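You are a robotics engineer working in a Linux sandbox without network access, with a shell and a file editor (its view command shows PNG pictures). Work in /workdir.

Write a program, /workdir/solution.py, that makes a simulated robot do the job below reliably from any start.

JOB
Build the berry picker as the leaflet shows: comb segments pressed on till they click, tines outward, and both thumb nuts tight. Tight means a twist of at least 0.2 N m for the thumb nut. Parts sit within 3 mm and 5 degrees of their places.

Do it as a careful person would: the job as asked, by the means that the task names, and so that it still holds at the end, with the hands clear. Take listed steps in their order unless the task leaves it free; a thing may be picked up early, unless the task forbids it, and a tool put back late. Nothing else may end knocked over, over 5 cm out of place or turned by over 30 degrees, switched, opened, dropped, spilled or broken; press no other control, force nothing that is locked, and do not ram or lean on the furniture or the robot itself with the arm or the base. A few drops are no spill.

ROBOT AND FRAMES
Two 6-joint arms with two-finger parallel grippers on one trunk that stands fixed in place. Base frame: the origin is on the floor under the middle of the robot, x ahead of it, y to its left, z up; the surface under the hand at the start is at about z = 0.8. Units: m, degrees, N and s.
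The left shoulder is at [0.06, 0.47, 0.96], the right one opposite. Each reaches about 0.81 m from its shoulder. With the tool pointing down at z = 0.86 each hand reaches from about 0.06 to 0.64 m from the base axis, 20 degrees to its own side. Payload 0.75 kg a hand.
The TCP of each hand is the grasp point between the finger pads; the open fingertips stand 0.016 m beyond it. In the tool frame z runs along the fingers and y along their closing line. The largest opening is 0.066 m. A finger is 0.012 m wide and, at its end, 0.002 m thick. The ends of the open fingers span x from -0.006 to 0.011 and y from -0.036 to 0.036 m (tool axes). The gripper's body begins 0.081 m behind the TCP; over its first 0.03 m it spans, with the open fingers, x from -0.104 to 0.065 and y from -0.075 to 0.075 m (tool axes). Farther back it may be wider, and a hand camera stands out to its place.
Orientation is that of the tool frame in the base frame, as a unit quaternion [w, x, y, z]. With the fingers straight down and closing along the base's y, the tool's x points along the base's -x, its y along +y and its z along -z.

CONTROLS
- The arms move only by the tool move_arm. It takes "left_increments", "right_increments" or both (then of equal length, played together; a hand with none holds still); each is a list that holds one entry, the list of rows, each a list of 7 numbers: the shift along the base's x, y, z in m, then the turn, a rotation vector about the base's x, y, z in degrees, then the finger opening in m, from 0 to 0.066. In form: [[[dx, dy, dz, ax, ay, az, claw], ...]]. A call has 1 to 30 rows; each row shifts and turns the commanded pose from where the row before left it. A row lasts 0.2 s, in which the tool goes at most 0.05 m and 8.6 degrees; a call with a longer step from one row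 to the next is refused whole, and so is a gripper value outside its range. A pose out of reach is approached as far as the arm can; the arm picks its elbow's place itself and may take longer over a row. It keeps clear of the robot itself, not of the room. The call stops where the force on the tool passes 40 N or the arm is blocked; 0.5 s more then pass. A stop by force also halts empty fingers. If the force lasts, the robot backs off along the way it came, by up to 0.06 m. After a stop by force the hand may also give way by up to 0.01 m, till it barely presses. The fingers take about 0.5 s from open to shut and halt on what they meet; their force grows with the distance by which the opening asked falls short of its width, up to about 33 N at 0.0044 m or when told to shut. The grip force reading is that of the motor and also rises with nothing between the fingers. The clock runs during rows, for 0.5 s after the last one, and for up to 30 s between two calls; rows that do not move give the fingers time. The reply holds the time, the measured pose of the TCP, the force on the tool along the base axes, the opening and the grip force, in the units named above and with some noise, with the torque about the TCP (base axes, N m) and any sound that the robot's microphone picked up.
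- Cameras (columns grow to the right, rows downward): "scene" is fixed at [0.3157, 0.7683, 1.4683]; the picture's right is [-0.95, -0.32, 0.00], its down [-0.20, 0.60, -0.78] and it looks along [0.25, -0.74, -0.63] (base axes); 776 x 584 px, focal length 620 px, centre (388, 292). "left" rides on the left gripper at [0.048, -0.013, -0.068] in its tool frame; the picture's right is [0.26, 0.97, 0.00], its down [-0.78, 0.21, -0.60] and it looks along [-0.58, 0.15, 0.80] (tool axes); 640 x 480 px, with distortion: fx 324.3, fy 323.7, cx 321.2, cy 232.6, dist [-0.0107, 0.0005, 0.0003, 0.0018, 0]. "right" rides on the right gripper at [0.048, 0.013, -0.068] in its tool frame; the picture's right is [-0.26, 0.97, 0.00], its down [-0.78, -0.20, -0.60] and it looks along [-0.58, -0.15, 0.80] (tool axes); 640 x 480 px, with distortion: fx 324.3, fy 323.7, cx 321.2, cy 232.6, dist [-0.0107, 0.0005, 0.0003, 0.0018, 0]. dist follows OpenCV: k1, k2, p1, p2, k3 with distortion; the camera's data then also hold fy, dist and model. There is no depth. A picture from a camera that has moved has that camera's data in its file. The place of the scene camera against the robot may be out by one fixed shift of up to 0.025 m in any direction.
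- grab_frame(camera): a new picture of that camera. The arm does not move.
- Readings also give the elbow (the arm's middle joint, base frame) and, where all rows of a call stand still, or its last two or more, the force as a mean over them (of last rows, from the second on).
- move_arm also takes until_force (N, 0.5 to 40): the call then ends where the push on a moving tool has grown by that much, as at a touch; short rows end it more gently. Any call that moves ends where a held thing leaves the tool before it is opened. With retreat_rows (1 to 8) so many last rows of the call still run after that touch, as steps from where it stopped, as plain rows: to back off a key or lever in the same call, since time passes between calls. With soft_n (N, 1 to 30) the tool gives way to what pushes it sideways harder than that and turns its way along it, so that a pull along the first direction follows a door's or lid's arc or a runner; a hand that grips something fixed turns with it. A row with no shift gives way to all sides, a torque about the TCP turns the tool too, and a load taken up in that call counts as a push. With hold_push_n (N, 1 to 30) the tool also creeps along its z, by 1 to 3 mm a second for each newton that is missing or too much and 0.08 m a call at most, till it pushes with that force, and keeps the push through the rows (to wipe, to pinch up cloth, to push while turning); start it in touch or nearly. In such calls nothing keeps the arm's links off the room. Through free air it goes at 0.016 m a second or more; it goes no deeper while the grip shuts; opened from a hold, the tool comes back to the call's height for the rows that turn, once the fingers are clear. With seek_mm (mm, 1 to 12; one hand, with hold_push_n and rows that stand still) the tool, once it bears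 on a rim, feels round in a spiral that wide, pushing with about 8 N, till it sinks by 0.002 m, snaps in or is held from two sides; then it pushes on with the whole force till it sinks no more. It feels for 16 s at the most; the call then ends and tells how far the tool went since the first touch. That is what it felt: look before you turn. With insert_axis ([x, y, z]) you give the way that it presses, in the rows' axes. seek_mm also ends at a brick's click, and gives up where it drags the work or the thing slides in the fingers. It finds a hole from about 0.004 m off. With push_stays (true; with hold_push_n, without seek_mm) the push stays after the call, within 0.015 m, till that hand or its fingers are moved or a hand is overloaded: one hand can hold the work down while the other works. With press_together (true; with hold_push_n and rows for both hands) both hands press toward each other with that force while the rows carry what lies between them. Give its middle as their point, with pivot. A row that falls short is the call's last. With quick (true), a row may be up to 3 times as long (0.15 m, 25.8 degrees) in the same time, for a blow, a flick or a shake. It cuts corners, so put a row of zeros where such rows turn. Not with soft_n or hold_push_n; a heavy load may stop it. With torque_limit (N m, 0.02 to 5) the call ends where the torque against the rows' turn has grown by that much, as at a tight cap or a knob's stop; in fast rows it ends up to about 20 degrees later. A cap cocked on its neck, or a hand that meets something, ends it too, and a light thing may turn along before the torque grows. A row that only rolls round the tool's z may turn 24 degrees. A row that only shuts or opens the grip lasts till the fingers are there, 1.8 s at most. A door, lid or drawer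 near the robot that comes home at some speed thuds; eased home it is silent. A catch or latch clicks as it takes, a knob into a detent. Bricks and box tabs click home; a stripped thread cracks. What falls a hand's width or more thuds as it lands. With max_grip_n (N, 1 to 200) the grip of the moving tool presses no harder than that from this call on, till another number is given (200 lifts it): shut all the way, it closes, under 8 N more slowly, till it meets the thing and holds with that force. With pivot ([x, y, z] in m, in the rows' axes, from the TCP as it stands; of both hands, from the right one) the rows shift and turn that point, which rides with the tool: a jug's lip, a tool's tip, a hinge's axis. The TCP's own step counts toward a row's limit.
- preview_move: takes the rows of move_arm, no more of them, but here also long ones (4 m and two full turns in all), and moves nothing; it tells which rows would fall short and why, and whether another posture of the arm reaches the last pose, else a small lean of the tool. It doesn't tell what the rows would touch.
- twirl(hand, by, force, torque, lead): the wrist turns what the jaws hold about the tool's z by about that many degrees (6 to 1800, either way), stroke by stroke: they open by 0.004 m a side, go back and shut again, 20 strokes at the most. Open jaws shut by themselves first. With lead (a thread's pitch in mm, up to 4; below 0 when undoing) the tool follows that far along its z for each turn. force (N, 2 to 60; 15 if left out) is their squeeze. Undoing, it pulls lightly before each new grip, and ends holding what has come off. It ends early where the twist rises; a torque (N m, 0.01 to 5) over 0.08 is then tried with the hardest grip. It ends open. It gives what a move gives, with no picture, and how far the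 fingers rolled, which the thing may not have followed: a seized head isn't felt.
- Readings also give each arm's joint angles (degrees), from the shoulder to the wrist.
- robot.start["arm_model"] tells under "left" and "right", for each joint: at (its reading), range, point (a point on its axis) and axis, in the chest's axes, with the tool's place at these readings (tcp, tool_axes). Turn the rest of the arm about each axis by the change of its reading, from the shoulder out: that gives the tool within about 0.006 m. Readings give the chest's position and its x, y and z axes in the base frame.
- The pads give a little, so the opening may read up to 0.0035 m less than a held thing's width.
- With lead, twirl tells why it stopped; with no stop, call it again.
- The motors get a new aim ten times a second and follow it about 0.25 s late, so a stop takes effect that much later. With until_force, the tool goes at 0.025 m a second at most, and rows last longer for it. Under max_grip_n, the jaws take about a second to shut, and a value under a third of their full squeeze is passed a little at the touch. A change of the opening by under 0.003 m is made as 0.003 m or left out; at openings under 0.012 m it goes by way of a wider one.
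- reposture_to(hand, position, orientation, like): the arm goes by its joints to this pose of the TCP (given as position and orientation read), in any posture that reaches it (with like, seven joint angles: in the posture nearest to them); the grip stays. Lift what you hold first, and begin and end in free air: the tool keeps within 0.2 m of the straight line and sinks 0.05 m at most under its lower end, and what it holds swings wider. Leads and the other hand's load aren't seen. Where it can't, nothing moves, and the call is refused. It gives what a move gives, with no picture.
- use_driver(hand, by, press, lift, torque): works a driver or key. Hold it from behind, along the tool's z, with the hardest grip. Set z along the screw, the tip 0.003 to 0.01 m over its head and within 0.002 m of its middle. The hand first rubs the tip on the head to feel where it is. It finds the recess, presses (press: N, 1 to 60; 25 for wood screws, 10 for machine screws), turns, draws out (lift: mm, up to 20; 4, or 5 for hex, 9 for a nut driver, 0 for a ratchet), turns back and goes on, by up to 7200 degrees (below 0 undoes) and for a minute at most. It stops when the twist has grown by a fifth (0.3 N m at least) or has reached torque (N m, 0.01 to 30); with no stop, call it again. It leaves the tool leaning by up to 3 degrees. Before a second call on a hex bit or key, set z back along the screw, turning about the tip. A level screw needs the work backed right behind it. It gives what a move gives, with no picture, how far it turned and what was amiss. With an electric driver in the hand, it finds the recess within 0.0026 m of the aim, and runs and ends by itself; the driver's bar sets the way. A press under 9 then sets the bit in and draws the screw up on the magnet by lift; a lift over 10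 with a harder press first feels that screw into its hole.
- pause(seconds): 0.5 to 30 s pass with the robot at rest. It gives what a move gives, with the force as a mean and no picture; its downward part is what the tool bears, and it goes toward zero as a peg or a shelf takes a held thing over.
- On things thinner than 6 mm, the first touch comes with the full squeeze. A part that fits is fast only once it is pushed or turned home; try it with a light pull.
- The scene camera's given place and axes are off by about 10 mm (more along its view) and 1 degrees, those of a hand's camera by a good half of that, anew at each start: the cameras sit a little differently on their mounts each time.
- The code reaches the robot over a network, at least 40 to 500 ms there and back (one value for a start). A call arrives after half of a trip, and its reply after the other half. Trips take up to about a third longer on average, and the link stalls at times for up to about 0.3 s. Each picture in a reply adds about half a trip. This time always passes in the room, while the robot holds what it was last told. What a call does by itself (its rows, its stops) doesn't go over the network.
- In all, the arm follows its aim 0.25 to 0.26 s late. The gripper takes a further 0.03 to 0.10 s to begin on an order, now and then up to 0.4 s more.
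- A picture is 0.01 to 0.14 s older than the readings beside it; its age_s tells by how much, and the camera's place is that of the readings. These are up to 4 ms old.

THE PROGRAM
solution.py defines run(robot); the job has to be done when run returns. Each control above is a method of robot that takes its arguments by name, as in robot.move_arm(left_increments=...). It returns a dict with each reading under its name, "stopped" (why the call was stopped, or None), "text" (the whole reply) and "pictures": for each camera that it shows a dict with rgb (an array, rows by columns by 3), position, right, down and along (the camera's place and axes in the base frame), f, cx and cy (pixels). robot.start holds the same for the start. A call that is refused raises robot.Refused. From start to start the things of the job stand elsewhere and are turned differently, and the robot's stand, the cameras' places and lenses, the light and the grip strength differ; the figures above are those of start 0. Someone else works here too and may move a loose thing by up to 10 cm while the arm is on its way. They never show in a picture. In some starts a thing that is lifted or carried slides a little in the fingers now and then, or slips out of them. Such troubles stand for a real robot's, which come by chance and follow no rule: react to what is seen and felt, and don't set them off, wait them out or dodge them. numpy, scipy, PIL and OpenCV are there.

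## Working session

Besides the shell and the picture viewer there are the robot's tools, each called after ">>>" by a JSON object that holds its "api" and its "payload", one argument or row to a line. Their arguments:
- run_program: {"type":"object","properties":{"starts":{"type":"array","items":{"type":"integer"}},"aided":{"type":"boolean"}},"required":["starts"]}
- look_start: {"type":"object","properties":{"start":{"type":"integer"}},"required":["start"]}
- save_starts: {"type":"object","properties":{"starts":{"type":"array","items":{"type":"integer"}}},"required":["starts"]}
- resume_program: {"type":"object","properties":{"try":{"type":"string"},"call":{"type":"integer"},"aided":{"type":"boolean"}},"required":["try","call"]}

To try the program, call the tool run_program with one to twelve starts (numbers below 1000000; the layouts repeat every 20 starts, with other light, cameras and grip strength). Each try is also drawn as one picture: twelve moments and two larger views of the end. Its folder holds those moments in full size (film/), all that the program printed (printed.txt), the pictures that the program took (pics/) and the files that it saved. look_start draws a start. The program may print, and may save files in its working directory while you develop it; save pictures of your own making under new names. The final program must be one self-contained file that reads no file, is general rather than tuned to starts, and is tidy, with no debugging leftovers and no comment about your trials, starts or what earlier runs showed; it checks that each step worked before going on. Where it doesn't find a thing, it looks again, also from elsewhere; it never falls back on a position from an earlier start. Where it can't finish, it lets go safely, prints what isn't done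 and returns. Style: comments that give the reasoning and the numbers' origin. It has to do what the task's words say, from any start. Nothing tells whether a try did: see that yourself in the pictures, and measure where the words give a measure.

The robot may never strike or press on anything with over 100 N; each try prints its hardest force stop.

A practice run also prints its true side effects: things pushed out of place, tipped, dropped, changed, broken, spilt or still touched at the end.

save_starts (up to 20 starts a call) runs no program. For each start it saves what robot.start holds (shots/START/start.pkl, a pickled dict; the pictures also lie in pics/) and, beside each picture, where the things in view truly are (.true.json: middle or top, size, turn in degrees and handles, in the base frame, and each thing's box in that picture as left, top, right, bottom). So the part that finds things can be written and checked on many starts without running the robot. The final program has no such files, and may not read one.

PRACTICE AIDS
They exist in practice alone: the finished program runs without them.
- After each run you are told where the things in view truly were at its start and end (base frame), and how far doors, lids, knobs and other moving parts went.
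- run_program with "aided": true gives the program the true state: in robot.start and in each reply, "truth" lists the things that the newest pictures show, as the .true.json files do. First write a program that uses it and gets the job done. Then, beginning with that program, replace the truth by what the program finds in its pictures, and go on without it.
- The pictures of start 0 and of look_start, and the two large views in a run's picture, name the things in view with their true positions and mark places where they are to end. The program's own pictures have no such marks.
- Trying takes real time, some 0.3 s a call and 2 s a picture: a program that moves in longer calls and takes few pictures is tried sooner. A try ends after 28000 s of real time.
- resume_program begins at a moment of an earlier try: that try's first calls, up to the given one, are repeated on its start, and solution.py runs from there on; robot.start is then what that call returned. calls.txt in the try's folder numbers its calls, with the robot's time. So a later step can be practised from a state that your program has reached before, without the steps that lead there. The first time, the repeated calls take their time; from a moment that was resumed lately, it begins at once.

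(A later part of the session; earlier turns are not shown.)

```bash
cd /workdir && cat src/c_zparts.py src/d_arm.py
```

```text
# ---------------------------------------------------------------------------
# The parts, in mm, measured from many views of them. Each has its origin in the
# middle of its underside and the floor's axes: x from the comb to the back, z up.
# ---------------------------------------------------------------------------
PLATE = 9.0          # thickness of the floor and of the handle plate
WALL = 62.0          # height of the sides and the back
ROD_X, ROD_Y, ROD_TOP = 11.5, 61.5, 94.0
COMB_X, COMB_PITCH = -54.0, 18.0
BACK_X, NOTCH_X = 59.0, -30.0


def make_floor():
    s = Shape()
    s.box((-65, 65), (-68, 68), (0, PLATE), WOOD)
    for i, x in itertools.product(range(6), (COMB_X - 5.5, COMB_X + 5.5)):
        stud = (x, (i - 2.5) * COMB_PITCH)
        s.bar(stud, 2, PLATE, PLATE + 10, 2.35, METAL, pitch=4, cone=1.5)
        s.ring(np.r_[stud, PLATE + 10], Z, 1.4, METAL, 4)
    for (x, y), side in itertools.product([(COMB_X, ROD_Y), (50, ROD_Y), (BACK_X, 35)], (-1, 1)):
        s.bar((x, side * y), 2, PLATE, PLATE + 14, 3.0, METAL, cone=1.2)
        s.ring(np.r_[x, side * y, PLATE + 13], Z, 2.9, METAL, 6)
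    for side in (-1, 1):
        s.bar((ROD_X, side * ROD_Y), 2, PLATE, ROD_TOP, 2.75, METAL, cone=2)
        s.ring(np.r_[ROD_X, side * ROD_Y, ROD_TOP], Z, 1.9, METAL, 6)
    return s.done()


def make_comb():
    s = Shape()
    s.box((-11, 11), (-8.5, 8.5), (0, 18), BLACK, pitch=1.5)
    for y in (-4.5, 4.5):
        s.bar((y, 4.0), 0, -87, -11, 1.5, TINE, pitch=4)
    for x in (-5.5, 5.5):
        s.ring(np.r_[x, 0, 0], -Z, 2.6, HOLE, 8)
    return s.done()


def make_bar():
    s = Shape()
    s.prism([(-68, 0), (-55, 0), (-55, 19), (55, 19), (55, 0), (68, 0), (68, 28), (-68, 28)],
            0, -9.8, 9.8, METAL,
            [[(-68, 0), (-55, 0), (-55, 28), (-68, 28)], [(55, 0), (68, 0), (68, 28), (55, 28)],
             [(-68, 19), (68, 19), (68, 28), (-68, 28)]])
    for side in (-1, 1):
        s.ring(np.r_[0, side * ROD_Y, 28], Z, 3.5, HOLE)
        s.ring(np.r_[0, side * ROD_Y, 0], -Z, 3.5, HOLE)
    return s.done()


def make_side():
    s = Shape()
    s.prism([(0, -42), (28.3, -42), (28.3, -65), (41.5, -65), (WALL, -42), (WALL, -35), (53, -35),
             (53, -25), (WALL, -25), (WALL, 65), (0, 65)], 1, -6.5, 6.5, RED,
            [[(0, -42), (53, -42), (53, 65), (0, 65)],
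             [(28.3, -65), (41.5, -65), (WALL, -42), (WALL, -35), (28.3, -35)],
             [(28.3, -25), (WALL, -25), (WALL, 65), (28.3, 65)]])
    for x in (ROD_X, 50):
        s.ring(np.r_[x, 0, WALL], Z, 3.4, HOLE)
        s.ring(np.r_[x, 0, 0], -Z, 3.4, HOLE)
    return s.done()


def make_back():
    s = Shape()
    s.box((-6, 6), (-54, 54), (0, WALL), RED)
    for y in (-35, 35):
        s.ring(np.r_[0, y, WALL], Z, 3.4, HOLE)
    return s.done()


def make_gate():
    s = Shape()
    s.box((-2, 2), (-52, 52), (0, 48), YELLOW)
    s.bar((48, 0), 1, -67, 67, 3.9, YELLOW)
    for side in (-1, 1):
        s.ring(np.r_[0, side * 67, 48], Y * side, 3.9, YELLOW)
    return s.done()


def make_lid():
    """The handle plate."""
    s = Shape()
    s.box((-53.5, 53.5), (-68, 68), (0, PLATE), WOOD)
    for side in (-1, 1):
        s.box(sorted((side * 41.5, side * 50.5)), (-8.5, 8.5), (PLATE, 51), WOOD)
        s.ring(np.r_[0, side * ROD_Y, PLATE], Z, 3.4, HOLE)
        for x in np.arange(-38, 39, 4.0):    # the grip is a barrel, 22 mm across in its middle
            s.edge((x - 1, 0, 41.5), (x + 1, 0, 41.5), X, X, RED, count=1,
                   radius=side * (11.1 - 2.0 * (x / 41.5) ** 2))
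    angles = np.arange(8) * np.pi / 4
    s.solid(np.c_[np.cos(angles), np.sin(angles)] * 9.5 + (0, 41.5), 0, -41.5, 41.5)
    return s.done()


def make_nut():
    s = Shape()
    s.bar((0, 0), 2, 4, 15, 13, YELLOW, pitch=2)
    s.ring(np.r_[0, 0, 16], Z, 12.55, YELLOW, 36)
    s.ring(np.r_[0, 0, 4], -Z, 13, YELLOW, 36)
    s.ring(np.r_[0, 0, 16], Z, 3.05, HOLE, 16)
    s.solid([(-5, -5), (5, -5), (5, 5), (-5, 5)], 2, 0, 4)      # the hub on which it stands
    return s.done()


def make_rack():
    """The half of a rack that holds one thin part."""
    s = Shape()
    s.box((-45, 45), (-22, 22), (0, 18), WOOD, pitch=4)
    return s.done()


def make_space():
    """The room that the picker takes up. Its tines stand out over the board, 11 mm above it."""
    s = Shape()
    s.box((-143, -65), (-52, 52), (-15, 25), TINE, pitch=8)
    s.box((-61, 61), (-64, 64), (0, 100), WOOD, pitch=8)
    return s.done()


def make_board():
    """The work board, with its origin on top."""
    s = Shape()
    s.box((-210, 210), (-380, 380), (-15, 0), BOARD, pitch=12)
    return s.done()


def make_surroundings():
    """What stands round the board and is tall: a grow bag off its left end, the leaflet behind."""
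    s = Shape()
    angles = np.arange(20) * np.pi / 10
    for radius, low, high in ((158, -15, 75), (172, 75, 235)):
        s.prism(np.c_[np.cos(angles), np.sin(angles)] * radius + (-16, 581), 2, low, high, BLACK, pitch=25)
    s.box((235, 400), (-500, 500), (-15, 400), BLACK, pitch=100)
    return s.done()


SHAPES = dict(board=make_board(), surroundings=make_surroundings(),
              floor=make_floor(), comb=make_comb(), bar=make_bar(), side=make_side(),
              back=make_back(), gate=make_gate(), lid=make_lid(), nut=make_nut(),
              rack=make_rack(), space=make_space())


# Where the parts belong on the floor, in the leaflet's order.
SEATS = dict(comb=[(COMB_X, (2.5 - i) * COMB_PITCH, PLATE) for i in range(6)],
             bar=[(COMB_X, 0, PLATE)],
             side=[(0, ROD_Y, PLATE), (0, -ROD_Y, PLATE)],
             back=[(BACK_X, 0, PLATE)],
             gate=[(NOTCH_X, 0, PLATE + 53 + 3.9 - 48)],
             lid=[(ROD_X, 0, PLATE + WALL)],
             nut=[(ROD_X, ROD_Y, 2 * PLATE + WALL), (ROD_X, -ROD_Y, 2 * PLATE + WALL)])
# The way in, from where a part clears its neighbours: x and z from its seat, and a turn about z.
# The back has only 1 mm of play between the sides, so it goes in askew and is squared in there.
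WAYS_IN = dict(comb=[(0, 27, 0)], bar=[(0, 32, 0)], side=[(0, 102, 0)], gate=[(0, 73, 0)], lid=[(0, 40, 0)],
               back=[(-22, 74, 28), (-22, 42, 28), (-22, 38, 0), (0, 34, 0)], nut=[(0, 31, 0)])
# Where it has to be threaded on or in: the height above its seat, and the points of it that must hit.
ENTRIES = dict(comb=[(10, [(-11, 0, 0), (11, 0, 0)])],
               bar=[(15, [(0, -ROD_Y, 0), (0, ROD_Y, 0)])],
               side=[(85, [(ROD_X, 0, 0)]), (14, [(50, 0, 0)])],
               back=[(14, [(0, -35, 0), (0, 35, 0)])],
               gate=[(53, [(0, -52, 0), (0, 52, 0)]), (7, [(0, -ROD_Y, 48), (0, ROD_Y, 48)])],
               lid=[(23, [(0, -ROD_Y, 0), (0, ROD_Y, 0)])],
               nut=[(14, [(0, 0, 0)])])
# How many turns about its z leave a part looking the same.
SYMMETRY = dict(board=2, floor=1, comb=1, side=1, bar=2, back=2, gate=2, lid=2, nut=24)
# The thin parts come standing in the slots of racks: a slot's pose in the part's frame.
SLOTS = dict(side=flat(10 * MM, 0, -6 * MM), back=flat(0, 0, -6 * MM, np.pi / 2), gate=flat(0, 0, -6 * MM, np.pi / 2))
# How a part may lie after a fall, as turns in degrees from upright: first the ways from which one
# quarter turn of a hand rights it, then those that take two.
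FALLEN = dict(comb=([90 * X, -90 * X, 90 * Y], [180 * X]), bar=([90 * X], [90 * Y, 180 * X]),
              side=([90 * Y], [90 * X, -90 * X, 180 * X]), back=([90 * X], [90 * Y]),
              gate=([], [90 * Y]), nut=([90 * X], [180 * X]))


class Rest:
    """One way for a part to lie: its pose T over a spot on the board, and its shape so turned."""

    def __init__(self, kind, turn, quarters):
        self.T, self.quarters, self.shape = pose(turn=rot(turn * DEG)), quarters, Shape()
        self.T[:2, 3] = -self.T[:2, 2] * SHAPES[kind].middle[2]
        self.T[2, 3] = -apply(self.T, SHAPES[kind].hull)[:, 2].min() if quarters else 0
        self.shape.add(SHAPES[kind], self.T)
        self.shape.done()


@functools.lru_cache(None)
def rests_of(kind):
    """Upright comes first."""
    return [Rest(kind, turn, quarters)
            for quarters, turns in enumerate(([0 * X], *FALLEN.get(kind, ()))) for turn in turns]


@functools.lru_cache(None)
def twins(kind):
    return np.array([pose(turn=rot(Z * 2 * np.pi * i / SYMMETRY[kind])) for i in range(SYMMETRY[kind])])


def quarters_from_upright(kind, T):
    return max(rests_of(kind), key=lambda rest: ((T @ twins(kind))[:, 2, :3] @ rest.T[2, :3]).max()).quarters

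# ---------------------------------------------------------------------------
# The arms. Joints are (waist, shoulder, elbow, forearm roll, wrist pitch, tool roll).
# Poses are kept in the work frame: that of the picker's floor where it was first seen.
# ---------------------------------------------------------------------------
UPPER = np.array([0.06, 0.0, 0.3])      # shoulder to elbow at rest, from arm_model
FOREARM, HAND = 0.3, 0.1998             # elbow to wrist, wrist to TCP
DOWN = np.diag([-1.0, 1.0, -1.0])       # the tool pointing down, its camera toward the robot
TIP = np.array([3.3, 0, 16]) * MM       # middle of the fingertips' edge in the tool frame
OPEN = 0.066
# A joint's aim has to lead it by the sag to carry the arm, and by the band on top of that to
# overcome its friction. Measured by stepping the arms to and fro, with the wrist 0.5 m out;
# the shoulder's figures grow with that distance, by the last two (per m).
SAG = np.array([0, -1.24, -0.52, 0, 0, 0]) * DEG
BAND = np.array([0.35, 0.70, 0.43, 0.12, 0.14, 0.26]) * DEG
SAG_GROWTH, BAND_GROWTH = -3.2 * DEG, 1.4 * DEG
STIFFNESS = np.array([75, 150, 185, 38, 40, 25])    # N m for a radian of lead, from the same steps
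# What is unknown about an arm before it has seen anything, as standard deviations after the
# manual's figures: six joint zeros, the camera's place on the hand, the robot's place.
ARM_DOUBT = np.r_[np.array([1, 1, 1, 2.5, 2.5, 4]) * DEG, [7 * MM] * 3, [0.6 * DEG] * 3,
                  np.array([15, 15, 8]) * MM, np.array([0.4, 0.4, 2]) * DEG]
# What these 18 numbers leave unexplained of a well-seen pose.
ARM_NOISE = spread(0.3, 0.1)


def finger_pieces(gap):
    """Corners (mm, tool frame) of the fingers' blades and of their thick roots."""
    blade = [(x, y, 16) for x in (-1.7, 8.3) for y in (0, 1.6)]
    neck = [(x, y, -25) for x in (-16.4, 16.4) for y in (4.1, 19.7)]
    root = [(x, y, z) for x in (-26, 26) for y in (4.1, 30) for z in (-43, -81)]
    return [(np.array(piece) + (0, gap / MM / 2, 0)) * (1, side, 1)
            for piece in (blade + neck, neck + root) for side in (-1, 1)]


def make_blades(gap):
    s = Shape()
    for piece in finger_pieces(gap)[:2]:
        s.lump(piece, BLACK, pitch=1.5)
    return s.done()


@functools.lru_cache(None)
def make_hand(gap):
    """All that rides with the tool, as one hand's camera shows the other hand."""
    s = Shape()
    for piece in finger_pieces(gap):
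        s.lump(piece, BLACK, pitch=4)
    s.box((-30, 27), (-75, 75), (-102, -81), BLACK, 8)       # the fingers' rail
    s.box((27, 64), (-25, 25), (-88, -60), BLACK, 8)         # the camera on its stalk
    s.box((-104, -30), (-23, 23), (-135, -97), BLACK, 8)     # the bracket opposite
    s.box((-32, 32), (-32, 32), (-230, -102), BLACK, 15)     # the wrist
    return s.done()


def glide(A, B, shift=10 * MM, turn=4 * DEG):
    """Poses on the straight way from A to B, in steps no longer than given."""
    way, swing = B[:3, 3] - A[:3, 3], rotvec(B @ inv(A))
    count = int(max(np.linalg.norm(way) / shift, np.linalg.norm(swing) / turn)) + 1
    return np.array([pose(A[:3, 3] + way * s, rot(swing * s) @ A[:3, :3])
                     for s in np.arange(1, count + 1) / count])


def joint_line(a, b):
    """Rows from a to b at about 0.2 m/s."""
    count = int(np.max(np.abs(b - a) / (np.array([4, 4, 5, 7, 7, 8]) * DEG))) + 1
    return list(np.linspace(a, b, count + 1)[1:])


class Trouble(Exception):
    """A step that did not work."""


class Missing(Trouble):
    """Marks a part as lost, so that it is searched for before the next attempt."""

    def __init__(self, part, what='is not where it was'):
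        super().__init__('the %s %s' % (part.kind, what))
        part.lost = True


class Arm:
    def __init__(self, robot, name):
        self.robot, self.name = robot, name
        self.sign = -1 if name == 'left' else 1
        start = robot.start
        self.shoulder = np.add(start['chest position'], start['arm_model'][name]['point'][1])
        self.base = np.eye(4)
        self.errors, self.doubt, self.sightings = np.zeros(18), np.diag(ARM_DOUBT ** 2), []
        self.grip, self.load, self.carry, self.clicked = OPEN, None, None, False
        self.hold = self.taken = None       # the load's pose in the tool frame: now, and when it was taken
        self.park = self.solve(pose((0.22, -self.sign * 0.33, 1.12), DOWN))     # high, by its own shoulder
        self.take_readings(start)
        self.mount = inv(self.chain(self.q)) @ Picture(start['pictures'][name]).told
        # The joints' aims, the way each last moved (-1, 0, 1), and the lead that was found missing.
        self.aim, self.way, self.bias = self.q, np.zeros(6), np.zeros(6)
        self.shunned = []       # postures in which the present step has gone wrong

    # ----- kinematics -----
    def chain(self, q, joints=False):
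        """The tool's pose for joint angles q as the motors reckon it (and elbow and wrist)."""
        upper = rot(Z * self.sign * q[0]) @ rot(Y * q[1])
        fore = upper @ rot(Y * q[2])
        wrist = fore @ rot(Z * self.sign * q[3]) @ rot(Y * q[4])
        elbow_at = self.shoulder + upper @ UPPER
        wrist_at = elbow_at + fore[:, 2] * FOREARM
        T = pose(wrist_at + wrist[:, 2] * HAND, wrist @ rot(Z * self.sign * q[5]))
        return (T, elbow_at, wrist_at) if joints else T

    def solve(self, T):
        """The inverse of chain, elbow up; T may be a stack of poses."""
        w = T[..., :3, 3] - HAND * T[..., :3, 2] - self.shoulder
        upper, crank = np.linalg.norm(UPPER), np.arctan2(UPPER[0], UPPER[2])
        heading = np.arctan2(w[..., 1], w[..., 0])
        bend = np.arccos(np.clip(((w ** 2).sum(-1) - upper ** 2 - FOREARM ** 2) / (2 * upper * FOREARM), -1, 1))
        lift = (np.arctan2(np.hypot(w[..., 0], w[..., 1]), w[..., 2])
                - np.arctan2(FOREARM * np.sin(bend), upper + FOREARM * np.cos(bend)))
        fore = Rotation.from_euler('ZY', np.stack([heading, lift + bend], -1).reshape(-1, 2)).as_matrix()
        M = np.swapaxes(fore, 1, 2).reshape(T[..., :3, :3].shape) @ T[..., :3, :3]
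        return np.stack([self.sign * heading, lift - crank, bend + crank,
                         self.sign * np.arctan2(M[..., 1, 2], M[..., 0, 2]),
                         np.arccos(np.clip(M[..., 2, 2], -1, 1)),
                         self.sign * np.arctan2(M[..., 2, 1], -M[..., 2, 0])], -1)

    def footing(self, errors=None):
        """The robot's base frame in the work frame."""
        return nudge(np.eye(4), (self.errors if errors is None else errors)[12:]) @ self.base

    def tool_at(self, q, errors=None):
        """Where the tool truly is when the motors read q."""
        errors = self.errors if errors is None else errors
        return self.footing(errors) @ self.chain(q + errors[:6])

    def lens(self, errors=None):
        """Where the camera truly is in the tool frame."""
        return nudge(self.mount, (self.errors if errors is None else errors)[6:12])

    def joints_for(self, T):
        return self.solve(inv(self.footing()) @ T) - self.errors[:6]

    @property
    def tool(self):
        return self.tool_at(self.q)

    # ----- learning the arm's errors from pictures -----
    def expect(self, q, T, errors=None):
        """A pose in the camera's axes: of the work frame at joint angles q, else of the tool."""
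        camera = self.lens(errors) if q is None else self.tool_at(q, errors) @ self.lens(errors)
        return inv(camera) @ T

    def slopes(self, q, T):
        here = self.expect(q, T)
        return np.array([between(here, self.expect(q, T, self.errors + step)) for step in np.eye(18) * 1e-5]).T / 1e-5

    def doubt_of(self, q, T):
        J = self.slopes(q, T)
        return J @ self.doubt @ J.T + ARM_NOISE

    def learn(self, q, T, found):
        """Takes in that a thing at the known pose T was found thus in a picture."""
        damp = np.linalg.inv(np.eye(6) + found.info @ ARM_NOISE)
        self.sightings.append((q, T, found.T, damp @ found.info, damp @ found.pull))
        for _ in range(3):
            info = np.diag(ARM_DOUBT ** -2.0)
            pull = -info @ self.errors
            for q, T, seen, weight, lean in self.sightings:
                J = self.slopes(q, T)
                info += J.T @ weight @ J
                pull += J.T @ (lean - weight @ between(seen, self.expect(q, T)))
            self.doubt = np.linalg.inv(info)
            self.errors = self.errors + self.doubt @ pull

    # ----- moving -----
    def aim_for(self, q, way):
        farther = np.hypot(*(self.chain(q, joints=True)[2] - self.shoulder)[:2]) - 0.5
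        aim = q + SAG + way * BAND + self.bias
        aim[1] += farther * (SAG_GROWTH + way[1] * BAND_GROWTH)
        return aim

    def take_readings(self, reply):
        w, x, y, z = reply[self.name + '_orientation']
        self.q = self.solve(pose(reply[self.name + '_position'], Rotation.from_quat([x, y, z, w]).as_matrix()))
        self.gap = reply[self.name + '_finger_gap']
        self.clicked |= 'snap' in reply['text'] or 'click' in reply['text']
        self.reply = reply

    def check_load(self):
        """Even the thinnest part, the gate, keeps the fingers 3 mm apart."""
        if self.load and self.gap < 1.2 * MM:
            part, self.load, self.grip = self.load, None, 0.02
            part.T = self.tool @ self.hold
            raise Missing(part, 'has slipped out of the fingers')

    def anchor(self, q):
        """Goes to q by absolute pose, after which the commanded pose is known exactly."""
        T = self.chain(q)
        x, y, z, w = Rotation.from_matrix(T[:3, :3]).as_quat()
        try:
            self.take_readings(self.robot.reposture_to(
                hand=self.name, position=T[:3, 3].tolist(), orientation=[w, x, y, z],
                like=np.insert(q / DEG, 2, 0).tolist()))
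            self.aim = np.array(q)
            if self.reply['stopped']: say('ANCHOR STOPPED', brief(self.reply))
        except self.robot.Refused as e:
            say('ANCHOR REFUSED', e)
            self.play([q] * 2)
        self.way = np.zeros(6)
        self.check_load()

    def play(self, aims):
        """Sends joint aims as rows; tells whether all of them were played."""
        rows, last = [], self.chain(self.aim)
        for T in map(self.chain, aims):
            for step in glide(last, T, 49 * MM, 8.5 * DEG):
                rows.append([*(step[:3, 3] - last[:3, 3]), *rotvec(step @ inv(last)) / DEG, self.grip])
                last = step
        rows = np.round(rows, 6).tolist()
        for i in range(0, len(rows), 30):
            try:
                self.take_readings(self.robot.move_arm(**{self.name + '_increments': [rows[i:i + 30]]}))
                cut_short = self.reply['stopped'] or any('out of reach' in key for key in self.reply)
                if cut_short: say('STOPPED', brief(self.reply), self.reply[self.name + '_wrist_force'])
            except self.robot.Refused as e:
                say('REFUSED', e)
                cut_short = True
            if cut_short:
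                self.aim = self.q
                return False
        self.aim = np.array(aims[-1])
        return True

    def send(self, aims):
        """Like play. A stop leaves the commanded pose unknown, so the arm is anchored where it is."""
        played = self.play(aims)
        if not played:
            self.anchor(self.aim_for(self.q, np.zeros(6)))
        self.check_load()
        return played

    def jacobian(self, q, point=(0, 0, 0)):
        """How a point of the tool shifts and the tool turns, in the work frame, with each joint."""
        here = self.tool_at(q)
        near = [self.tool_at(q + step) for step in np.eye(6) * 1e-5]
        return np.array([np.r_[apply(T, point) - apply(here, point), rotvec(T @ inv(here))] for T in near]).T / 1e-5

    def aims_along(self, path):
        last, aims = self.q, []
        for q in path:
            moves = np.abs(q - last) > 0.05 * DEG
            self.way = np.where(moves, np.sign(q - last), self.way)
            last = np.where(moves, q, last)
            aims.append(self.aim_for(last, self.way))
        return aims

    def follow(self, path, rest=1):
        """Takes the joints along a path, each aim leading by the joint's band."""
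        aims = self.aims_along(path)
        return self.send(aims + aims[-1:] * rest)

    def line(self, T, shift=15 * MM, turn=6 * DEG, rest=1):
        return self.follow(self.joints_for(glide(self.tool, T, shift, turn)), rest)

    def ramp(self, T, point, drift=(0, 0), roll=0.03 * DEG):
        """The way down to T, as a function that gives the tool's pose at a height above it.

        A joint at rest may be anywhere within its band, but one that slides trails its aim by a
        known amount. So the tool also tilts a little as it comes down, about a point of its own,
        just enough to keep the waist and the elbow sliding (by roll and 0.06 degrees a mm).
        drift is a sideways offset for each unit of height, to pass a neighbour."""
        J, up = self.jacobian(self.joints_for(T), point), np.r_[drift, 1]
        plain = np.linalg.solve(J, np.r_[up, 0, 0, 0])
        rates = plain[0] + np.copysign(roll / MM, plain[0]), min(plain[2], -0.06 * DEG / MM)
        tilt = J[3:] @ np.linalg.solve(np.vstack([J[[0, 1, 2, 5]], np.eye(6)[[0, 2]]]), np.r_[up, 0, rates])
        pivot = apply(T, point)

        def at(height):
            turn = rot(tilt * max(height, 0))
            return pose(pivot - turn @ pivot + (up if height > 0 else Z) * height, turn) @ T
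        return at

    def sliding(self, ramp):
        return np.sign(self.joints_for(ramp(1 * MM)) - self.joints_for(ramp(3 * MM)))

    def poise(self, ramp, height):
        """Goes to a height on a ramp. Rows add up small errors, so it ends by absolute pose."""
        top = ramp(height)
        if np.linalg.norm(top[:3, 3] - self.tool[:3, 3]) > 4 * MM:
            self.line(top, shift=8 * MM, rest=0)
        self.anchor(self.aim_for(self.joints_for(top), -self.sliding(ramp)))

    def step_down(self, ramp, height):
        """A step of about a centimetre down a ramp. Made in one go, it repeats to 0.3 mm;
        in slow rows the joints would stick and slip."""
        self.anchor(self.aim_for(self.joints_for(ramp(height)), self.sliding(ramp)))
        self.way = self.sliding(ramp)

    def ease_down(self, ramp, top, bottom):
        """Down a ramp at 15 mm/s, to set a part on what will bear it."""
        self.way = self.sliding(ramp)
        aims = [self.aim_for(self.joints_for(ramp(h)), self.way)
                for h in np.linspace(top, bottom, int(abs(top - bottom) / (3 * MM)) + 2)]
        return self.send(aims + aims[-1:] * 2)

    def adapt(self, T, gain=0.7):
        """After a free slide to T. Some of the miss is chance, so not all of it is made good."""
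        if abs(self.tool[2, 3] - T[2, 3]) < 6 * MM:
            self.bias = np.clip(self.bias + gain * (self.joints_for(T) - self.q), -1.5 * DEG, 1.5 * DEG)

    def lead_for(self, q, force, point):
        """What the aims need to press straight down. A command that merely lay lower would push
        sideways as well, so each joint gets the lead for its share of the load."""
        return self.jacobian(q, point)[:3].T @ (-Z * force) / STIFFNESS

    def push(self, force, point):
        """Presses down from where the tool is."""
        lead = self.lead_for(self.q, force, point)
        self.way = np.where(np.abs(lead) > 0.2 * BAND, np.sign(lead), 0)
        return self.send(np.linspace(self.aim, self.aim_for(self.q, self.way) + lead, 4)[[1, 2, 3, 3, 3]])

    def relax(self):
        self.way = np.zeros(6)
        return self.send(np.linspace(self.aim, self.aim_for(self.q, self.way), 3)[[1, 2, 2]])

    # ----- seeing -----
    def photo(self):
        picture = Picture(self.robot.grab_frame(camera=self.name)['pictures'][self.name])
        picture.q, picture.gap = self.solve(picture.told @ inv(self.mount)), self.gap
        picture.arm, picture.camera = self, self.tool_at(picture.q) @ self.lens()
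        self.mask_fingers(picture)
        return picture

    def mask_fingers(self, picture, margin=3):
        mask = np.zeros(picture.free.shape, np.uint8)
        for piece in finger_pieces(picture.gap):
            # Points all over the piece, as some of its corners lie behind the lens.
            share = np.linspace(0, 1, 9)[:, None, None, None]
            points = apply(inv(self.lens()), (piece * share + piece[:, None] * (1 - share)).reshape(-1, 3) * MM)
            points = points[points[:, 2] > 6 * MM]
            pixels = points[:, :2] / points[:, 2:] * picture.f + picture.centre
            cv2.fillConvexPoly(mask, cv2.convexHull(np.round(pixels).astype(np.int32)), 1)
        picture.free = cv2.dilate(mask, np.ones((2 * margin + 1,) * 2, np.uint8)) == 0
```

```bash
cd /workdir && cat src/e_plan.py; cat w/r9.py; cat w/dev.py; cat w/lg.sh
```

```text
# ---------------------------------------------------------------------------
# Planning: which hand takes a part how, and which way it goes.
# ---------------------------------------------------------------------------
class Part:
    def __init__(self, kind, T):
        self.kind, self.shape, self.T = kind, SHAPES[kind], T
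        self.seat = None        # its pose on the floor, once it is built in
        self.lost = False       # whether it has to be searched for
        self.turns = 0.0        # how far a nut has been screwed on
        self.twist = 0.0        # and how tight, once it is


# Places to pinch, in mm: the closing axis, the width there, a point midway between the pads,
# how far the fingertips reach past that point, and a price for being off the part's middle.
# The tips stay above a comb's tines and above the bar's underside, where the combs will be.
PINCHES = dict(
    comb=[(X, 22, (0, 0, 12.5), 5, 0), (Y, 17, (0, 0, 9), 5, 0.3)],
    bar=[(X, 19.6, (0, y, 25), 4, (y / 40) ** 2) for y in (-40, -20, 0, 20, 40)],
    side=[(Y, 13, (x, 0, z), 10, ((x - 5) / 45) ** 2) for x, z in ((-45, 43), (-12, 51), (0, 51), (28, 51))],
    back=[(X, 12, (0, y, 51), 10, (y / 35) ** 2) for y in (-30, -15, 0, 15, 30)],
    gate=[(X, 7.8, (0, y, 48), 12, (y / 35) ** 2) for y in (-30, -15, 0, 15, 30)],
    lid=[(Y, 22, (x, 0, 41.5), 10, (x / 25) ** 2) for x in (-20, 0, 20)],
    nut=[(X, 26, (0, 0, 10), 6, 0)])
# More of them, for parts that have fallen over.
LOW_PINCHES = dict(
    comb=[(Z, 18, (0, 0, 9), 8, 0)],
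    bar=[(X, 19.6, (0, 0, 22), 4, 1), (Z, 9, (0, 0, 23.5), 7, 0)],
    side=[(Z, WALL, (x, 0, 31), 4, ((x - 5) / 20) ** 2) for x in (-10, 3, 25)] + [(Y, 13, (5, 0, 14), 10, 2)],
    back=[(Z, WALL, (0, y, 31), 4, (y / 20) ** 2) for y in (-18, 0, 18)],
    nut=[(X, 26, (0, 0, 10), 4, 2)])
ELBOW_LEAST = 29 * DEG      # any straighter, and the elbow no longer follows its aim
TILT_MOST = 50 * DEG        # any more, and the camera or the bracket meets the board
STOPOVER_RISE = 0.03
TRAVEL_HEIGHT = 0.08        # over all that may lie about unseen; the racks' walls end at 68 mm


class Grasp:
    """A way to hold a part: the tool's pose in the part's frame."""

    def __init__(self, axis, width, point, depth, price, lean):
        along = rot(axis * lean * DEG) @ (X if axis[2] else -Z)
        turn = np.c_[np.cross(axis, along), axis, along]
        depth -= 4 * abs(np.sin(lean * DEG))   # the tips' edge is 10 mm long, so its corner dips in a lean
        self.T = pose(np.array(point) * MM + along * depth * MM - turn @ TIP, turn)
        self.point, self.width, self.price, self.lean = np.array(point) * MM, width * MM, price, lean
        self.opening = min(round(self.width + 14 * MM, 3), OPEN)


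@functools.lru_cache(None)
def grasps_of(kind):
    """All grasps in which the hand does not run into the part itself."""
    grasps = [Grasp(side * axis, *figures, lean) for axis, *figures in PINCHES[kind] + LOW_PINCHES.get(kind, [])
              for side in (-1, 1) for lean in (*range(-45, 46, 5), *range(60, 301, 15))]
    return [g for g in grasps if clearance(make_hand(g.opening), g.T, SHAPES[kind], np.eye(4)) > 1 * MM]


def strain(arm, tools, tilt_most=TILT_MOST):
    """How ill a stack of tool poses suits an arm; inf if it cannot take them."""
    q = arm.joints_for(tools)
    tilt = np.arccos(np.clip(-tools[..., 2, 2], -1, 1))
    low = np.array([-100 * DEG, -60 * DEG, ELBOW_LEAST, -100 * DEG, 15 * DEG, -168 * DEG])
    high = np.array([100, 66, 145, 100, 121, 168]) * DEG
    cost = (tilt / (22 * DEG)) ** 2 + (np.maximum(50 * DEG - q[..., 2], 0) / (14 * DEG)) ** 2
    for posture in arm.shunned:
        cost = cost + 2.5 * np.exp(-(((q - posture) / (30 * DEG)) ** 2).sum(-1))
    return np.where(((q > low) & (q < high)).all(-1) & (tilt < tilt_most), cost, np.inf)


def room(shape, T, parts):
    return min([clearance(shape, T, part.shape, part.T) for part in parts] + [20 * MM])


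def arm_room(arm, q, gap, parts):
    """The least room round the hand and the forearm at joint angles q."""
    tool, elbow, wrist = arm.chain(q + arm.errors[:6], joints=True)
    footing = arm.footing()
    forearm = apply(footing, np.linspace(elbow, wrist, 8))
    tall = [p.shape.distance(apply(inv(p.T), forearm), 0.1) - 35 * MM for p in parts if p.kind == 'surroundings']
    return min([room(make_hand(gap), footing @ tool, parts), *tall])


class Station:
    """A pose in which a part is picked up or put down, and the poses on its way down to it."""

    def __init__(self, kind, T, parts, way=None):
        self.kind, self.T, self.parts = kind, T, parts
        way = way or [shifted(T, Z * STOPOVER_RISE)]
        self.way = np.array([*way, *glide(way[-1], shifted(T, Z * 10 * MM), 30 * MM)])
        self.known = {}

    def strains(self, arm):
        """For each grasp and each twin pose of the part."""
        holds = twins(self.kind)[None] @ np.array([g.T for g in grasps_of(self.kind)])[:, None]
        return np.max([strain(arm, T @ holds) for T in (self.T, *self.way[:-1:2])], axis=0)

    def best(self, arm, grasp, strains):
        """The least cost of a grasp here, tight places counted in, and the part's twin pose for it."""
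        if (arm, grasp) not in self.known:
            best = np.inf, None
            for i in np.argsort(strains):
                if strains[i] >= best[0]:
                    break
                twin = twins(self.kind)[i]
                cost = strains[i] + self.tightness(arm, grasp.opening, twin @ grasp.T)
                if cost < best[0]:
                    best = cost, self.T @ twin
            self.known[arm, grasp] = best
        return self.known[arm, grasp]

    def tightness(self, arm, opening, hold):
        # The fingertips come near the board and the neighbours by design; the rest of the hand
        # is judged on the way down as well, where it wants more room.
        low = arm_room(arm, arm.joints_for(self.T @ hold), opening, self.parts)
        if low < 0.3 * MM:
            return np.inf
        high = min(arm_room(arm, q, opening, self.parts) for q in arm.joints_for(self.way @ hold))
        return np.inf if high < 2.5 * MM else 0.3 * soft(low, 3 * MM, 0) + 2 * soft(high, 9 * MM, 2 * MM)


class Anywhere:
    """Stands in for a station of which only the way that the part lies is known."""

    def __init__(self, kind, quarters):
        self.kind, self.rests = kind, [rest for rest in rests_of(kind) if rest.quarters == quarters]

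    def strains(self, arm):
        ups = np.vstack([(rest.T @ twins(self.kind))[:, 2, :3] for rest in self.rests])
        return np.where(np.array([-g.T[:3, 2] for g in grasps_of(self.kind)]) @ ups.T > np.cos(TILT_MOST), 0, np.inf)

    def best(self, arm, grasp, strains):
        return strains.min(), None


def way_in(kind, T):
    return [T @ flat(x * MM, 0, z * MM, yaw * DEG) for x, z, yaw in WAYS_IN[kind]]


class Carry:
    """One hand takes a part from one pose to another."""

    def __init__(self, arm, grasp, start, end, cost):
        self.arm, self.grasp, self.start, self.end, self.cost = arm, grasp, start, end, cost
        self.seat = None        # the end in the floor's frame, if the part is built in there


def plan_carry(arms, start, end, limit=np.inf):
    """The cheapest carry from one station to another, or None."""
    grasps, offers, best = grasps_of(start.kind), [], None
    for arm in arms:
        a, b = start.strains(arm), end.strains(arm)
        hopes = a.min(1) + b.min(1) + [g.price for g in grasps]
        offers += [(hopes[i], arm, grasps[i], a[i], b[i]) for i in np.flatnonzero(hopes < limit)]
    for hope, arm, grasp, a, b in sorted(offers, key=lambda offer: offer[0]):
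        if hope >= limit:
            break
        at_end, end_pose = end.best(arm, grasp, b)
        if at_end < limit:
            at_start, start_pose = start.best(arm, grasp, a)
            if at_start + at_end + grasp.price < limit:
                limit = at_start + at_end + grasp.price
                best = Carry(arm, grasp, start_pose, end_pose, limit)
    return best


def varied_grasps(arms, station):
    """For each arm and each lean the cheapest grasp that suits a station, as (cost, arm, grasp)."""
    grasps, found = grasps_of(station.kind), {}
    for arm in arms:
        strains = station.strains(arm)
        hopes = strains.min(1) + [g.price for g in grasps]
        for i in np.argsort(hopes)[:np.isfinite(hopes).sum()]:
            key = arm, *grasps[i].T[:3, 1:3].round(2).ravel()
            if key not in found and (grasps[i].lean % 10 == 0 or grasps[i].lean % 45 == 0):
                cost = station.best(arm, grasps[i], strains[i])[0] + grasps[i].price
                if cost < np.inf:
                    found[key] = cost, arm, grasps[i]
    return list(found.values())


def free_spots(rest, board, parts):
    """Free poses all over the board for a part that lies in a given way. Each has a price for
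    being near other things, or near the front, where the table ends with the board."""
    shape, cell, half = rest.shape, 2 * MM, SHAPES['board'].high[:2]
    free = np.ones((2 * half / cell).astype(int), np.uint8)
    for part in parts:
        if part.kind != 'board':
            for corners in part.shape.corners:
                cells = (apply(inv(board) @ part.T, corners)[:, :2] + half) / cell
                cv2.fillConvexPoly(free, cv2.convexHull(np.round(cells[:, ::-1]).astype(np.int32)), 0)
    distance = cv2.distanceTransform(free, cv2.DIST_L2, 5) * cell
    spots = np.array([flat(x, y, 0, yaw) for yaw in np.arange(0, 2 * np.pi, 20 * DEG)
                      for x in np.arange(-0.195, 0.15, 0.015) for y in np.arange(-0.3, 0.31, 0.015)])
    footprint = np.array(list(itertools.product(*[np.linspace(low, high, int((high - low) / 0.012) + 2)
                                                  for low, high in zip(shape.low[:2], shape.high[:2])])))
    points = np.swapaxes(spots[:, :2, :2] @ footprint.T, 1, 2) + spots[:, None, :2, 3]
    on_board = (np.abs(points) < half - 4 * MM).all((1, 2))
    cells = ((points[on_board] + half) / cell).astype(int)
    spots, rooms = spots[on_board], distance[cells[..., 0], cells[..., 1]].min(1)
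    prices = 1.5 * soft(rooms, 30 * MM, 12 * MM) + soft(spots[:, 0, 3] + half[0], 80 * MM, 20 * MM)
    return board @ spots[rooms > 12 * MM] @ rest.T, prices[rooms > 12 * MM]


def plan_stopover(arms, start, end, board, keep_off, limit=np.inf, rest=None):
    """A carry to a free spot on the board from which a second carry gets to the end station
    (if there is one). Returns the cost of both and the first carry."""
    spots, extras = free_spots(rest or rests_of(start.kind)[0], board, [*start.parts, *keep_off])
    hopes = extras = extras + 1.5 * np.linalg.norm(spots[:, :3, 3] - start.T[:3, 3], axis=1)
    for station in (start, end) if end else (start,):
        hopes = hopes + np.min([cost + strain(arm, shifted(spots @ grasp.T, Z * STOPOVER_RISE))
                                for cost, arm, grasp in varied_grasps(arms, station)]
                               + [np.full(len(spots), np.inf)], axis=0)
    best = None
    for tried, i in enumerate(np.argsort(hopes)[:80]):
        if hopes[i] >= limit or (best and tried >= 10):
            break
        stop = Station(start.kind, spots[i], start.parts)
        first = plan_carry(arms, start, stop, limit - extras[i])
        second = first and end and plan_carry(arms, stop, end, limit - extras[i] - first.cost)
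        if first and (second or not end):
            limit, best = extras[i] + first.cost + (second.cost if end else 0), first
    return limit, best


def plan_righting(arms, start, board, keep_off):
    """A carry that turns a fallen part a quarter toward upright: the hand takes it leaning one way
    and puts it down leaning the other. Failing that, a carry to where this can be done."""
    quarters = quarters_from_upright(start.kind, start.T)
    for left in (quarters - 1, quarters):
        onward = Anywhere(start.kind, left - 1) if left else None
        limit, best = np.inf, None
        for rest in rests_of(start.kind):
            if rest.quarters == left:
                limit, carry = plan_stopover(arms, start, onward, board, keep_off, limit, rest)
                best = carry or best
        if best:
            return best
    return None


NUT_OPENING = 0.042


def plan_strokes(arms, T, parts):
    """How to turn a nut at T: an arm, a grasp, and the first and last angle of a clockwise stroke.

    An upright tool seldom reaches that far, so the hand leans and swings round the rod."""
    angles, best, plan = -np.arange(48) * 15 * DEG, np.inf, None
    for arm, grasp in itertools.product(arms, [g for g in grasps_of('nut') if g.T[0, 1] > 0 and not g.price]):
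        tools = np.array([T @ flat(0, 0, 0, angle) @ grasp.T for angle in angles])
        costs, q = strain(arm, tools), arm.joints_for(tools)
        for i in np.flatnonzero(costs[:24] < best):
            costs[[i, i + 24]] += np.interp(arm_room(arm, q[i], NUT_OPENING, parts) / MM, (1.9, 2, 5), (1e3, 3, 0))
        for first, count in itertools.product(range(24), range(3, 13)):
            span = slice(first, first + count + 1)
            cost = costs[span].max() + 24 / count
            if cost < min(best, 1e3) and np.abs(np.diff(q[span], axis=0)).max() < 40 * DEG:
                best, plan = cost, (arm, grasp, angles[first], angles[first + count])
    return plan


def viewpoint(arm, target, eye, parts, up):
    """Joint angles with the camera at eye and the target in its picture, or None.
    up is how far above the picture's middle, in focal lengths; the fingertips are at about 0.2."""
    lens, ray = arm.lens(), unit(target - eye)
    square = Rotation.align_vectors([ray], [lens[:3, :3] @ unit(np.array([0, -up, 1]))])[0].as_matrix()
    turns = [rot(ray * roll) @ square for roll in np.arange(0, 360, 10) * DEG]
    tools = np.array([pose(eye - turn @ lens[:3, 3], turn) for turn in turns])
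    q = arm.joints_for(tools)
    costs = strain(arm, tools, 75 * DEG) + ((q - arm.q) ** 2).sum(1) / 4
    for i in np.argsort(costs)[:np.isfinite(costs).sum()]:
        if arm_room(arm, q[i], OPEN, parts) > 15 * MM:
            return q[i]
    return None


def raised(arm, q, height):
    """Joint angles with the tool at least that high, drawn in as far as the reach demands."""
    T = arm.tool_at(q)
    if T[2, 3] >= height:
        return q
    T[2, 3] = height
    inward = unit((apply(arm.footing(), arm.shoulder) - T[:3, 3]) * (1, 1, 0))
    while arm.joints_for(T)[2] < min(q[2], 45 * DEG) - 0.1 * DEG:
        T = shifted(T, inward * 4 * MM)
    return arm.joints_for(T)


def plan_way(arm, goal, parts):
    """Rows of joint angles from where the arm is to the goal: up, across as low as is safe,
    and down. None if there is no such way."""
    gap = round(max(arm.gap, arm.grip), 3)
    riders = [(make_hand(gap), np.eye(4))] + ([(arm.load.shape, arm.hold)] if arm.load else [])
    corners = np.vstack([apply(T, shape.hull) for shape, T in riders])

    def room_at(q):
        tool = arm.tool_at(q)
        return min([arm_room(arm, q, gap, parts)] + [room(shape, tool @ T, parts) for shape, T in riders[1:]])

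    ends = [(apply(arm.tool_at(q), corners), room_at(q)) for q in (arm.q, goal)]

    def is_clear(rows):
        for q in [q for a, b in zip(rows, rows[1:]) for q in ((a + b) / 2, b)]:
            points = apply(arm.tool_at(q), corners)
            aside = [np.linalg.norm((points - there)[:, :2], axis=1).max() for there, _ in ends]
            # Near its ends a way need not have more room than they have.
            wanted = min(12 * MM, *[least - 1 * MM + 0.1 * far for far, (_, least) in zip(aside, ends)]) - slack
            if (min(aside) > 60 * MM and points[:, 2].min() < TRAVEL_HEIGHT) or room_at(q) < wanted:
                return False
        return True

    def straight(a, b):
        return [] if a is b else list(arm.joints_for(glide(arm.tool_at(a), arm.tool_at(b), 30 * MM)))

    def climb(q, height):
        """Straight up if it can; else first back along the fingers, or aslant to some side."""
        T = arm.tool_at(q)
        if T[2, 3] >= height:
            return [q]
        ways = [Z, -T[:3, 2], *[Z + rot(Z * angle * DEG) @ X * 0.4 for angle in range(0, 360, 45)]]
        for via in [q] + [arm.joints_for(shifted(T, way * min(length, height - T[2, 3])))
                          for length in (0.05, 0.12) for way in ways]:
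            if via[2] >= min(q[2], ELBOW_LEAST):
                rows = [q] + straight(q, via) + straight(via, raised(arm, via, height))
                if is_clear(rows):
                    return rows
        return None

    for slack, height in itertools.product((0, 3 * MM), (0, *np.arange(0.06, 0.37, 0.025))):
        up = climb(arm.q, height)
        down = up and climb(goal, height)
        if down and is_clear([up[-1]] + joint_line(up[-1], down[-1])):
            # The arm lags a quarter of a second, so it waits at the corners.
            return up[1:] + up[1:][-1:] + joint_line(up[-1], down[-1]) + down[::-1] * (len(down) > 1)
    return None


def on_trouble(b):
    b.robot.grab_frame(camera='scene')
    print('TRUE', [(KIND.get(t['name'], t['name']), *(apply(inv(b.F), t['centre']) / MM).round().tolist(), t.get('yaw'), t.get('tilt')) for t in b.robot.truth_now if t['name'] in KIND or 'block' in t['name']] if hasattr(b, 'F') else '')
    checkpoint(b, 'trouble')
    b.troubles = getattr(b, 'troubles', 0) + 1
    if b.troubles > 7: raise SystemExit('too many troubles')


@quiet
def run(robot):
    robot = Tap(robot)
    try:
        if robot.start['time_s'] > 0: b = auto_restore(Builder, robot); b.troubles = 0
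        else:
            b = BENCH[0] = Builder(robot); print(time.strftime('%H:%M:%S'))
            b.get_ready()
            if hasattr(robot, 'truth_now'):
                robot.grab_frame(camera='scene'); b.truth0 = robot.truth_now
                b.F = [F for c in robot.calls for F in truths(c['r'].get('truth') or [], 'picker floor')][0]
            checkpoint(b, 'ready')
        b.build()
        print('ALL DONE')
    except (Trouble, SystemExit) as e: print('END', e)
    b.hands_clear()

# ---------------- development helpers (not in the final program) ----------------
import pickle, os, time
np.set_printoptions(precision=2, suppress=True, linewidth=200)
SC = np.r_[[MM] * 3, [DEG] * 3]
class Tap:
    """logs all calls"""
    def __init__(s, robot):
        s.r = robot; s.start = robot.start; s.Refused = robot.Refused; s.calls = []; s.truth = {}; s.tag = ''
        s.note(robot.start)
    def note(s, r):
        if r.get('truth'): s.truth_now = r['truth']
    def __getattr__(s, name):
        f = getattr(s.r, name)
        def g(**kw):
            r = f(**kw); s.note(r)
            s.calls.append(dict(name=name, kw=kw, tag=s.tag, r={k: ({c: {a: b for a, b in p.items() if a != 'rgb'} for c, p in v.items()} if k == 'pictures' else v) for k, v in r.items()}))
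            return r
        return g
def true_pose(t):
    n = t['name']; T = flat(*t['centre'], (t.get('yaw', 0) + 90) * DEG)
    off = {'picker floor': (0, 0, -47), 'comb segment': (38.5, 0, -9), 'clamp bar': (0, 0, -14), 'picker side': (0, 0, -31), 'picker back': (0, 0, -31),
           'berry gate': (0, 0, -26), 'handle plate': (0, 0, -26), 'thumb nut': (0, 0, -8)}.get(n, (0, 0, -9))
    return T @ pose(np.array(off) * MM)
def truths(tr, name): return [true_pose(t) for t in tr if t['name'] == name]
def brief(r):
    return ' | '.join(l for l in r['text'].split('\n') if not any(k in l for k in ('_position', '_orientation', '_moment', 'joint angles', '_elbow', 'chest ', 'joints allow', '_gripper_force', '_finger_gap', '_wrist_force', '_mean force')))
KIND={'comb segment':'comb','clamp bar':'bar','picker side':'side','picker back':'back','berry gate':'gate','handle plate':'lid','thumb nut':'nut','picker floor':'floor'}
def say(*a): print(*a)
def note(name, f, step): print('   fit %s %.2f n%d/%d' % (name, f.score, f.firm, f.count), (step / SC).round(1))
PICS = []
_photo = Arm.photo
def _p(s):
    p = _photo(s); b = BENCH[0]
    d = dict(p.__dict__); d.update(rgb=cv2.imencode('.png', p.rgb.astype(np.uint8), [cv2.IMWRITE_PNG_COMPRESSION, 1])[1], smooth=None, claimed=None, free=np.packbits(p.free), camera=None, errors=s.errors, base=s.base, arm=s.name, tool=s.tool_at(p.q), lens=s.lens(), call=len(s.robot.calls) + CALL0[0],
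        hold=(s.load.kind, s.hold) if s.load else None, parts=[(x.kind, x.T, x.seat) for x in b.parts if x is not s.load], truth=getattr(s.robot, 'truth_now', None))
    with open('pics.pkl', 'ab') as f: pickle.dump(d, f)
    PICS.append(1); print('  [pic %d call %d]' % (len(PICS) - 1, d['call']))
    return p
Arm.photo = _p
BENCH = [None]; CALL0 = [0]
def checkpoint(b, tag=''):
    n = len(b.robot.calls) + CALL0[0]
    st = dict(n=n, arms=[{k: v for k, v in a.__dict__.items() if k not in ('robot', 'load', 'carry')} for a in b.arms], load=[b.parts.index(a.load) if a.load else None for a in b.arms],
              parts=[{k: v for k, v in p.__dict__.items() if k != 'shape'} for p in b.parts], extra={k: v for k, v in b.__dict__.items() if k not in ('robot', 'arms', 'parts', 'floor', 'board')})
    pickle.dump(st, open('ck_%d.pkl' % n, 'wb')); print('CHECKPOINT', n, tag, time.strftime('%H:%M:%S'), 'cpu %.0f' % time.process_time(), 't', b.arms[0].reply['time_s'], b.arms[1].reply['time_s'])
def restore(cls, robot, path):
    st = pickle.load(open('/workdir/runs/' + path, 'rb')); b = cls.__new__(cls); b.robot = robot; b.parts = []; b.arms = []; CALL0[0] = st['n']
    for d in [d for d in st['parts'] if d['kind'] in SHAPES]:
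        p = Part(d['kind'], d['T']); p.__dict__.update(d); b.parts.append(p)
    for d, l in zip(st['arms'], st['load']):
        a = Arm.__new__(Arm); a.shunned = []; a.carry = None; a.__dict__.update(d); a.robot = robot; a.load = None if l is None else b.parts[l]; b.arms.append(a)
    b.floor = b.parts[0]; b.board = [p for p in b.parts if p.kind == 'board'][0]; b.__dict__.update(st['extra']); BENCH[0] = b
    return b
def true_layout(b, i):
    import json
    T = {}
    for c in ['scene', 'left', 'right']:
        for t in json.load(open(f'/workdir/shots/{i}/pics/000_{c}.true.json'))['things']: T[(t['name'], tuple(t['centre']))] = t
    F = truths(T.values(), 'picker floor')[0]; b.F = F
    b.parts += [Part(KIND[t['name']], inv(F) @ true_pose(t)) for t in T.values() if t['name'] in KIND and t['name'] != 'picker floor']
    b.board = Part('board', flat(.02, 0, 0))
    b.parts += [b.board, Part('surroundings', flat(.02, 0, 0))] + [Part('rack', p.T @ SLOTS[p.kind]) for p in b.parts if p.kind in SLOTS]
    return F
def report(b):
    tr = getattr(b.robot, 'truth_now', [])
    F = truths(tr, 'picker floor')
    if F: print('TRUTH floor', between(b.F, F[0])[[0, 1, 5]] / SC[[0, 1, 5]], [(KIND[t['name']], *(between(F[0], true_pose(t))[[0, 1, 2]] / MM).round(1).tolist(), round(yaw_of(inv(F[0]) @ true_pose(t)) / DEG), t['tilt']) for t in tr if t['name'] in KIND and t['name'] != 'picker floor' and np.abs(between(F[0], true_pose(t))[:2]).max() < .08])

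def quiet(f):
    """the tool's reply shows the tail of the prints, so they go to a file of their own"""
    def run(robot):
        import sys, traceback
        out = sys.stdout; sys.stdout = open('log.txt', 'w', buffering=1)
        try: f(robot)
        except Exception: traceback.print_exc(file=sys.stdout)
        finally:
            sys.stdout = out; print(''.join(open('log.txt').readlines()[-3:])[-500:])
    return run

def auto_restore(cls, robot):
    import glob
    s = os.getcwd().split('start')[-1]
    for f in sorted(glob.glob(f'/workdir/runs/*_start{s}/ck_*.pkl'), reverse=True):
        n = f.split('ck_')[-1][:-4]
        try: L = [l.split() for l in open(os.path.dirname(f) + '/calls.txt')]
        except OSError: continue
        if any(l[0] == n and abs(float(l[1]) - robot.start['time_s']) < .06 for l in L):
            print('restored', f); return restore(cls, robot, f.split('runs/')[1])
    raise SystemExit('no checkpoint')

def nut_report(b, arm):
    tr = getattr(b.robot, 'truth_now', [])
    print('      truth', [(t['centre'], t['yaw'], t['tilt']) for t in tr if t['name'] == 'thumb nut' and t['centre'][2] > .85], [(t['centre'][:2], t['yaw']) for t in tr if t['name'] == 'picker floor'])
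#!/bin/bash
grep "carry\|REFIND\|REFUSED\|ENTRY\|SEATED\|push\|SLID\|   seat\|CHECK\|END\|Error\|NOT SEEN\|gap\|way in\|TRUTH\|^[A-Z]" /workdir/runs/$1/log.txt | cut -c1-${2:-190}
```

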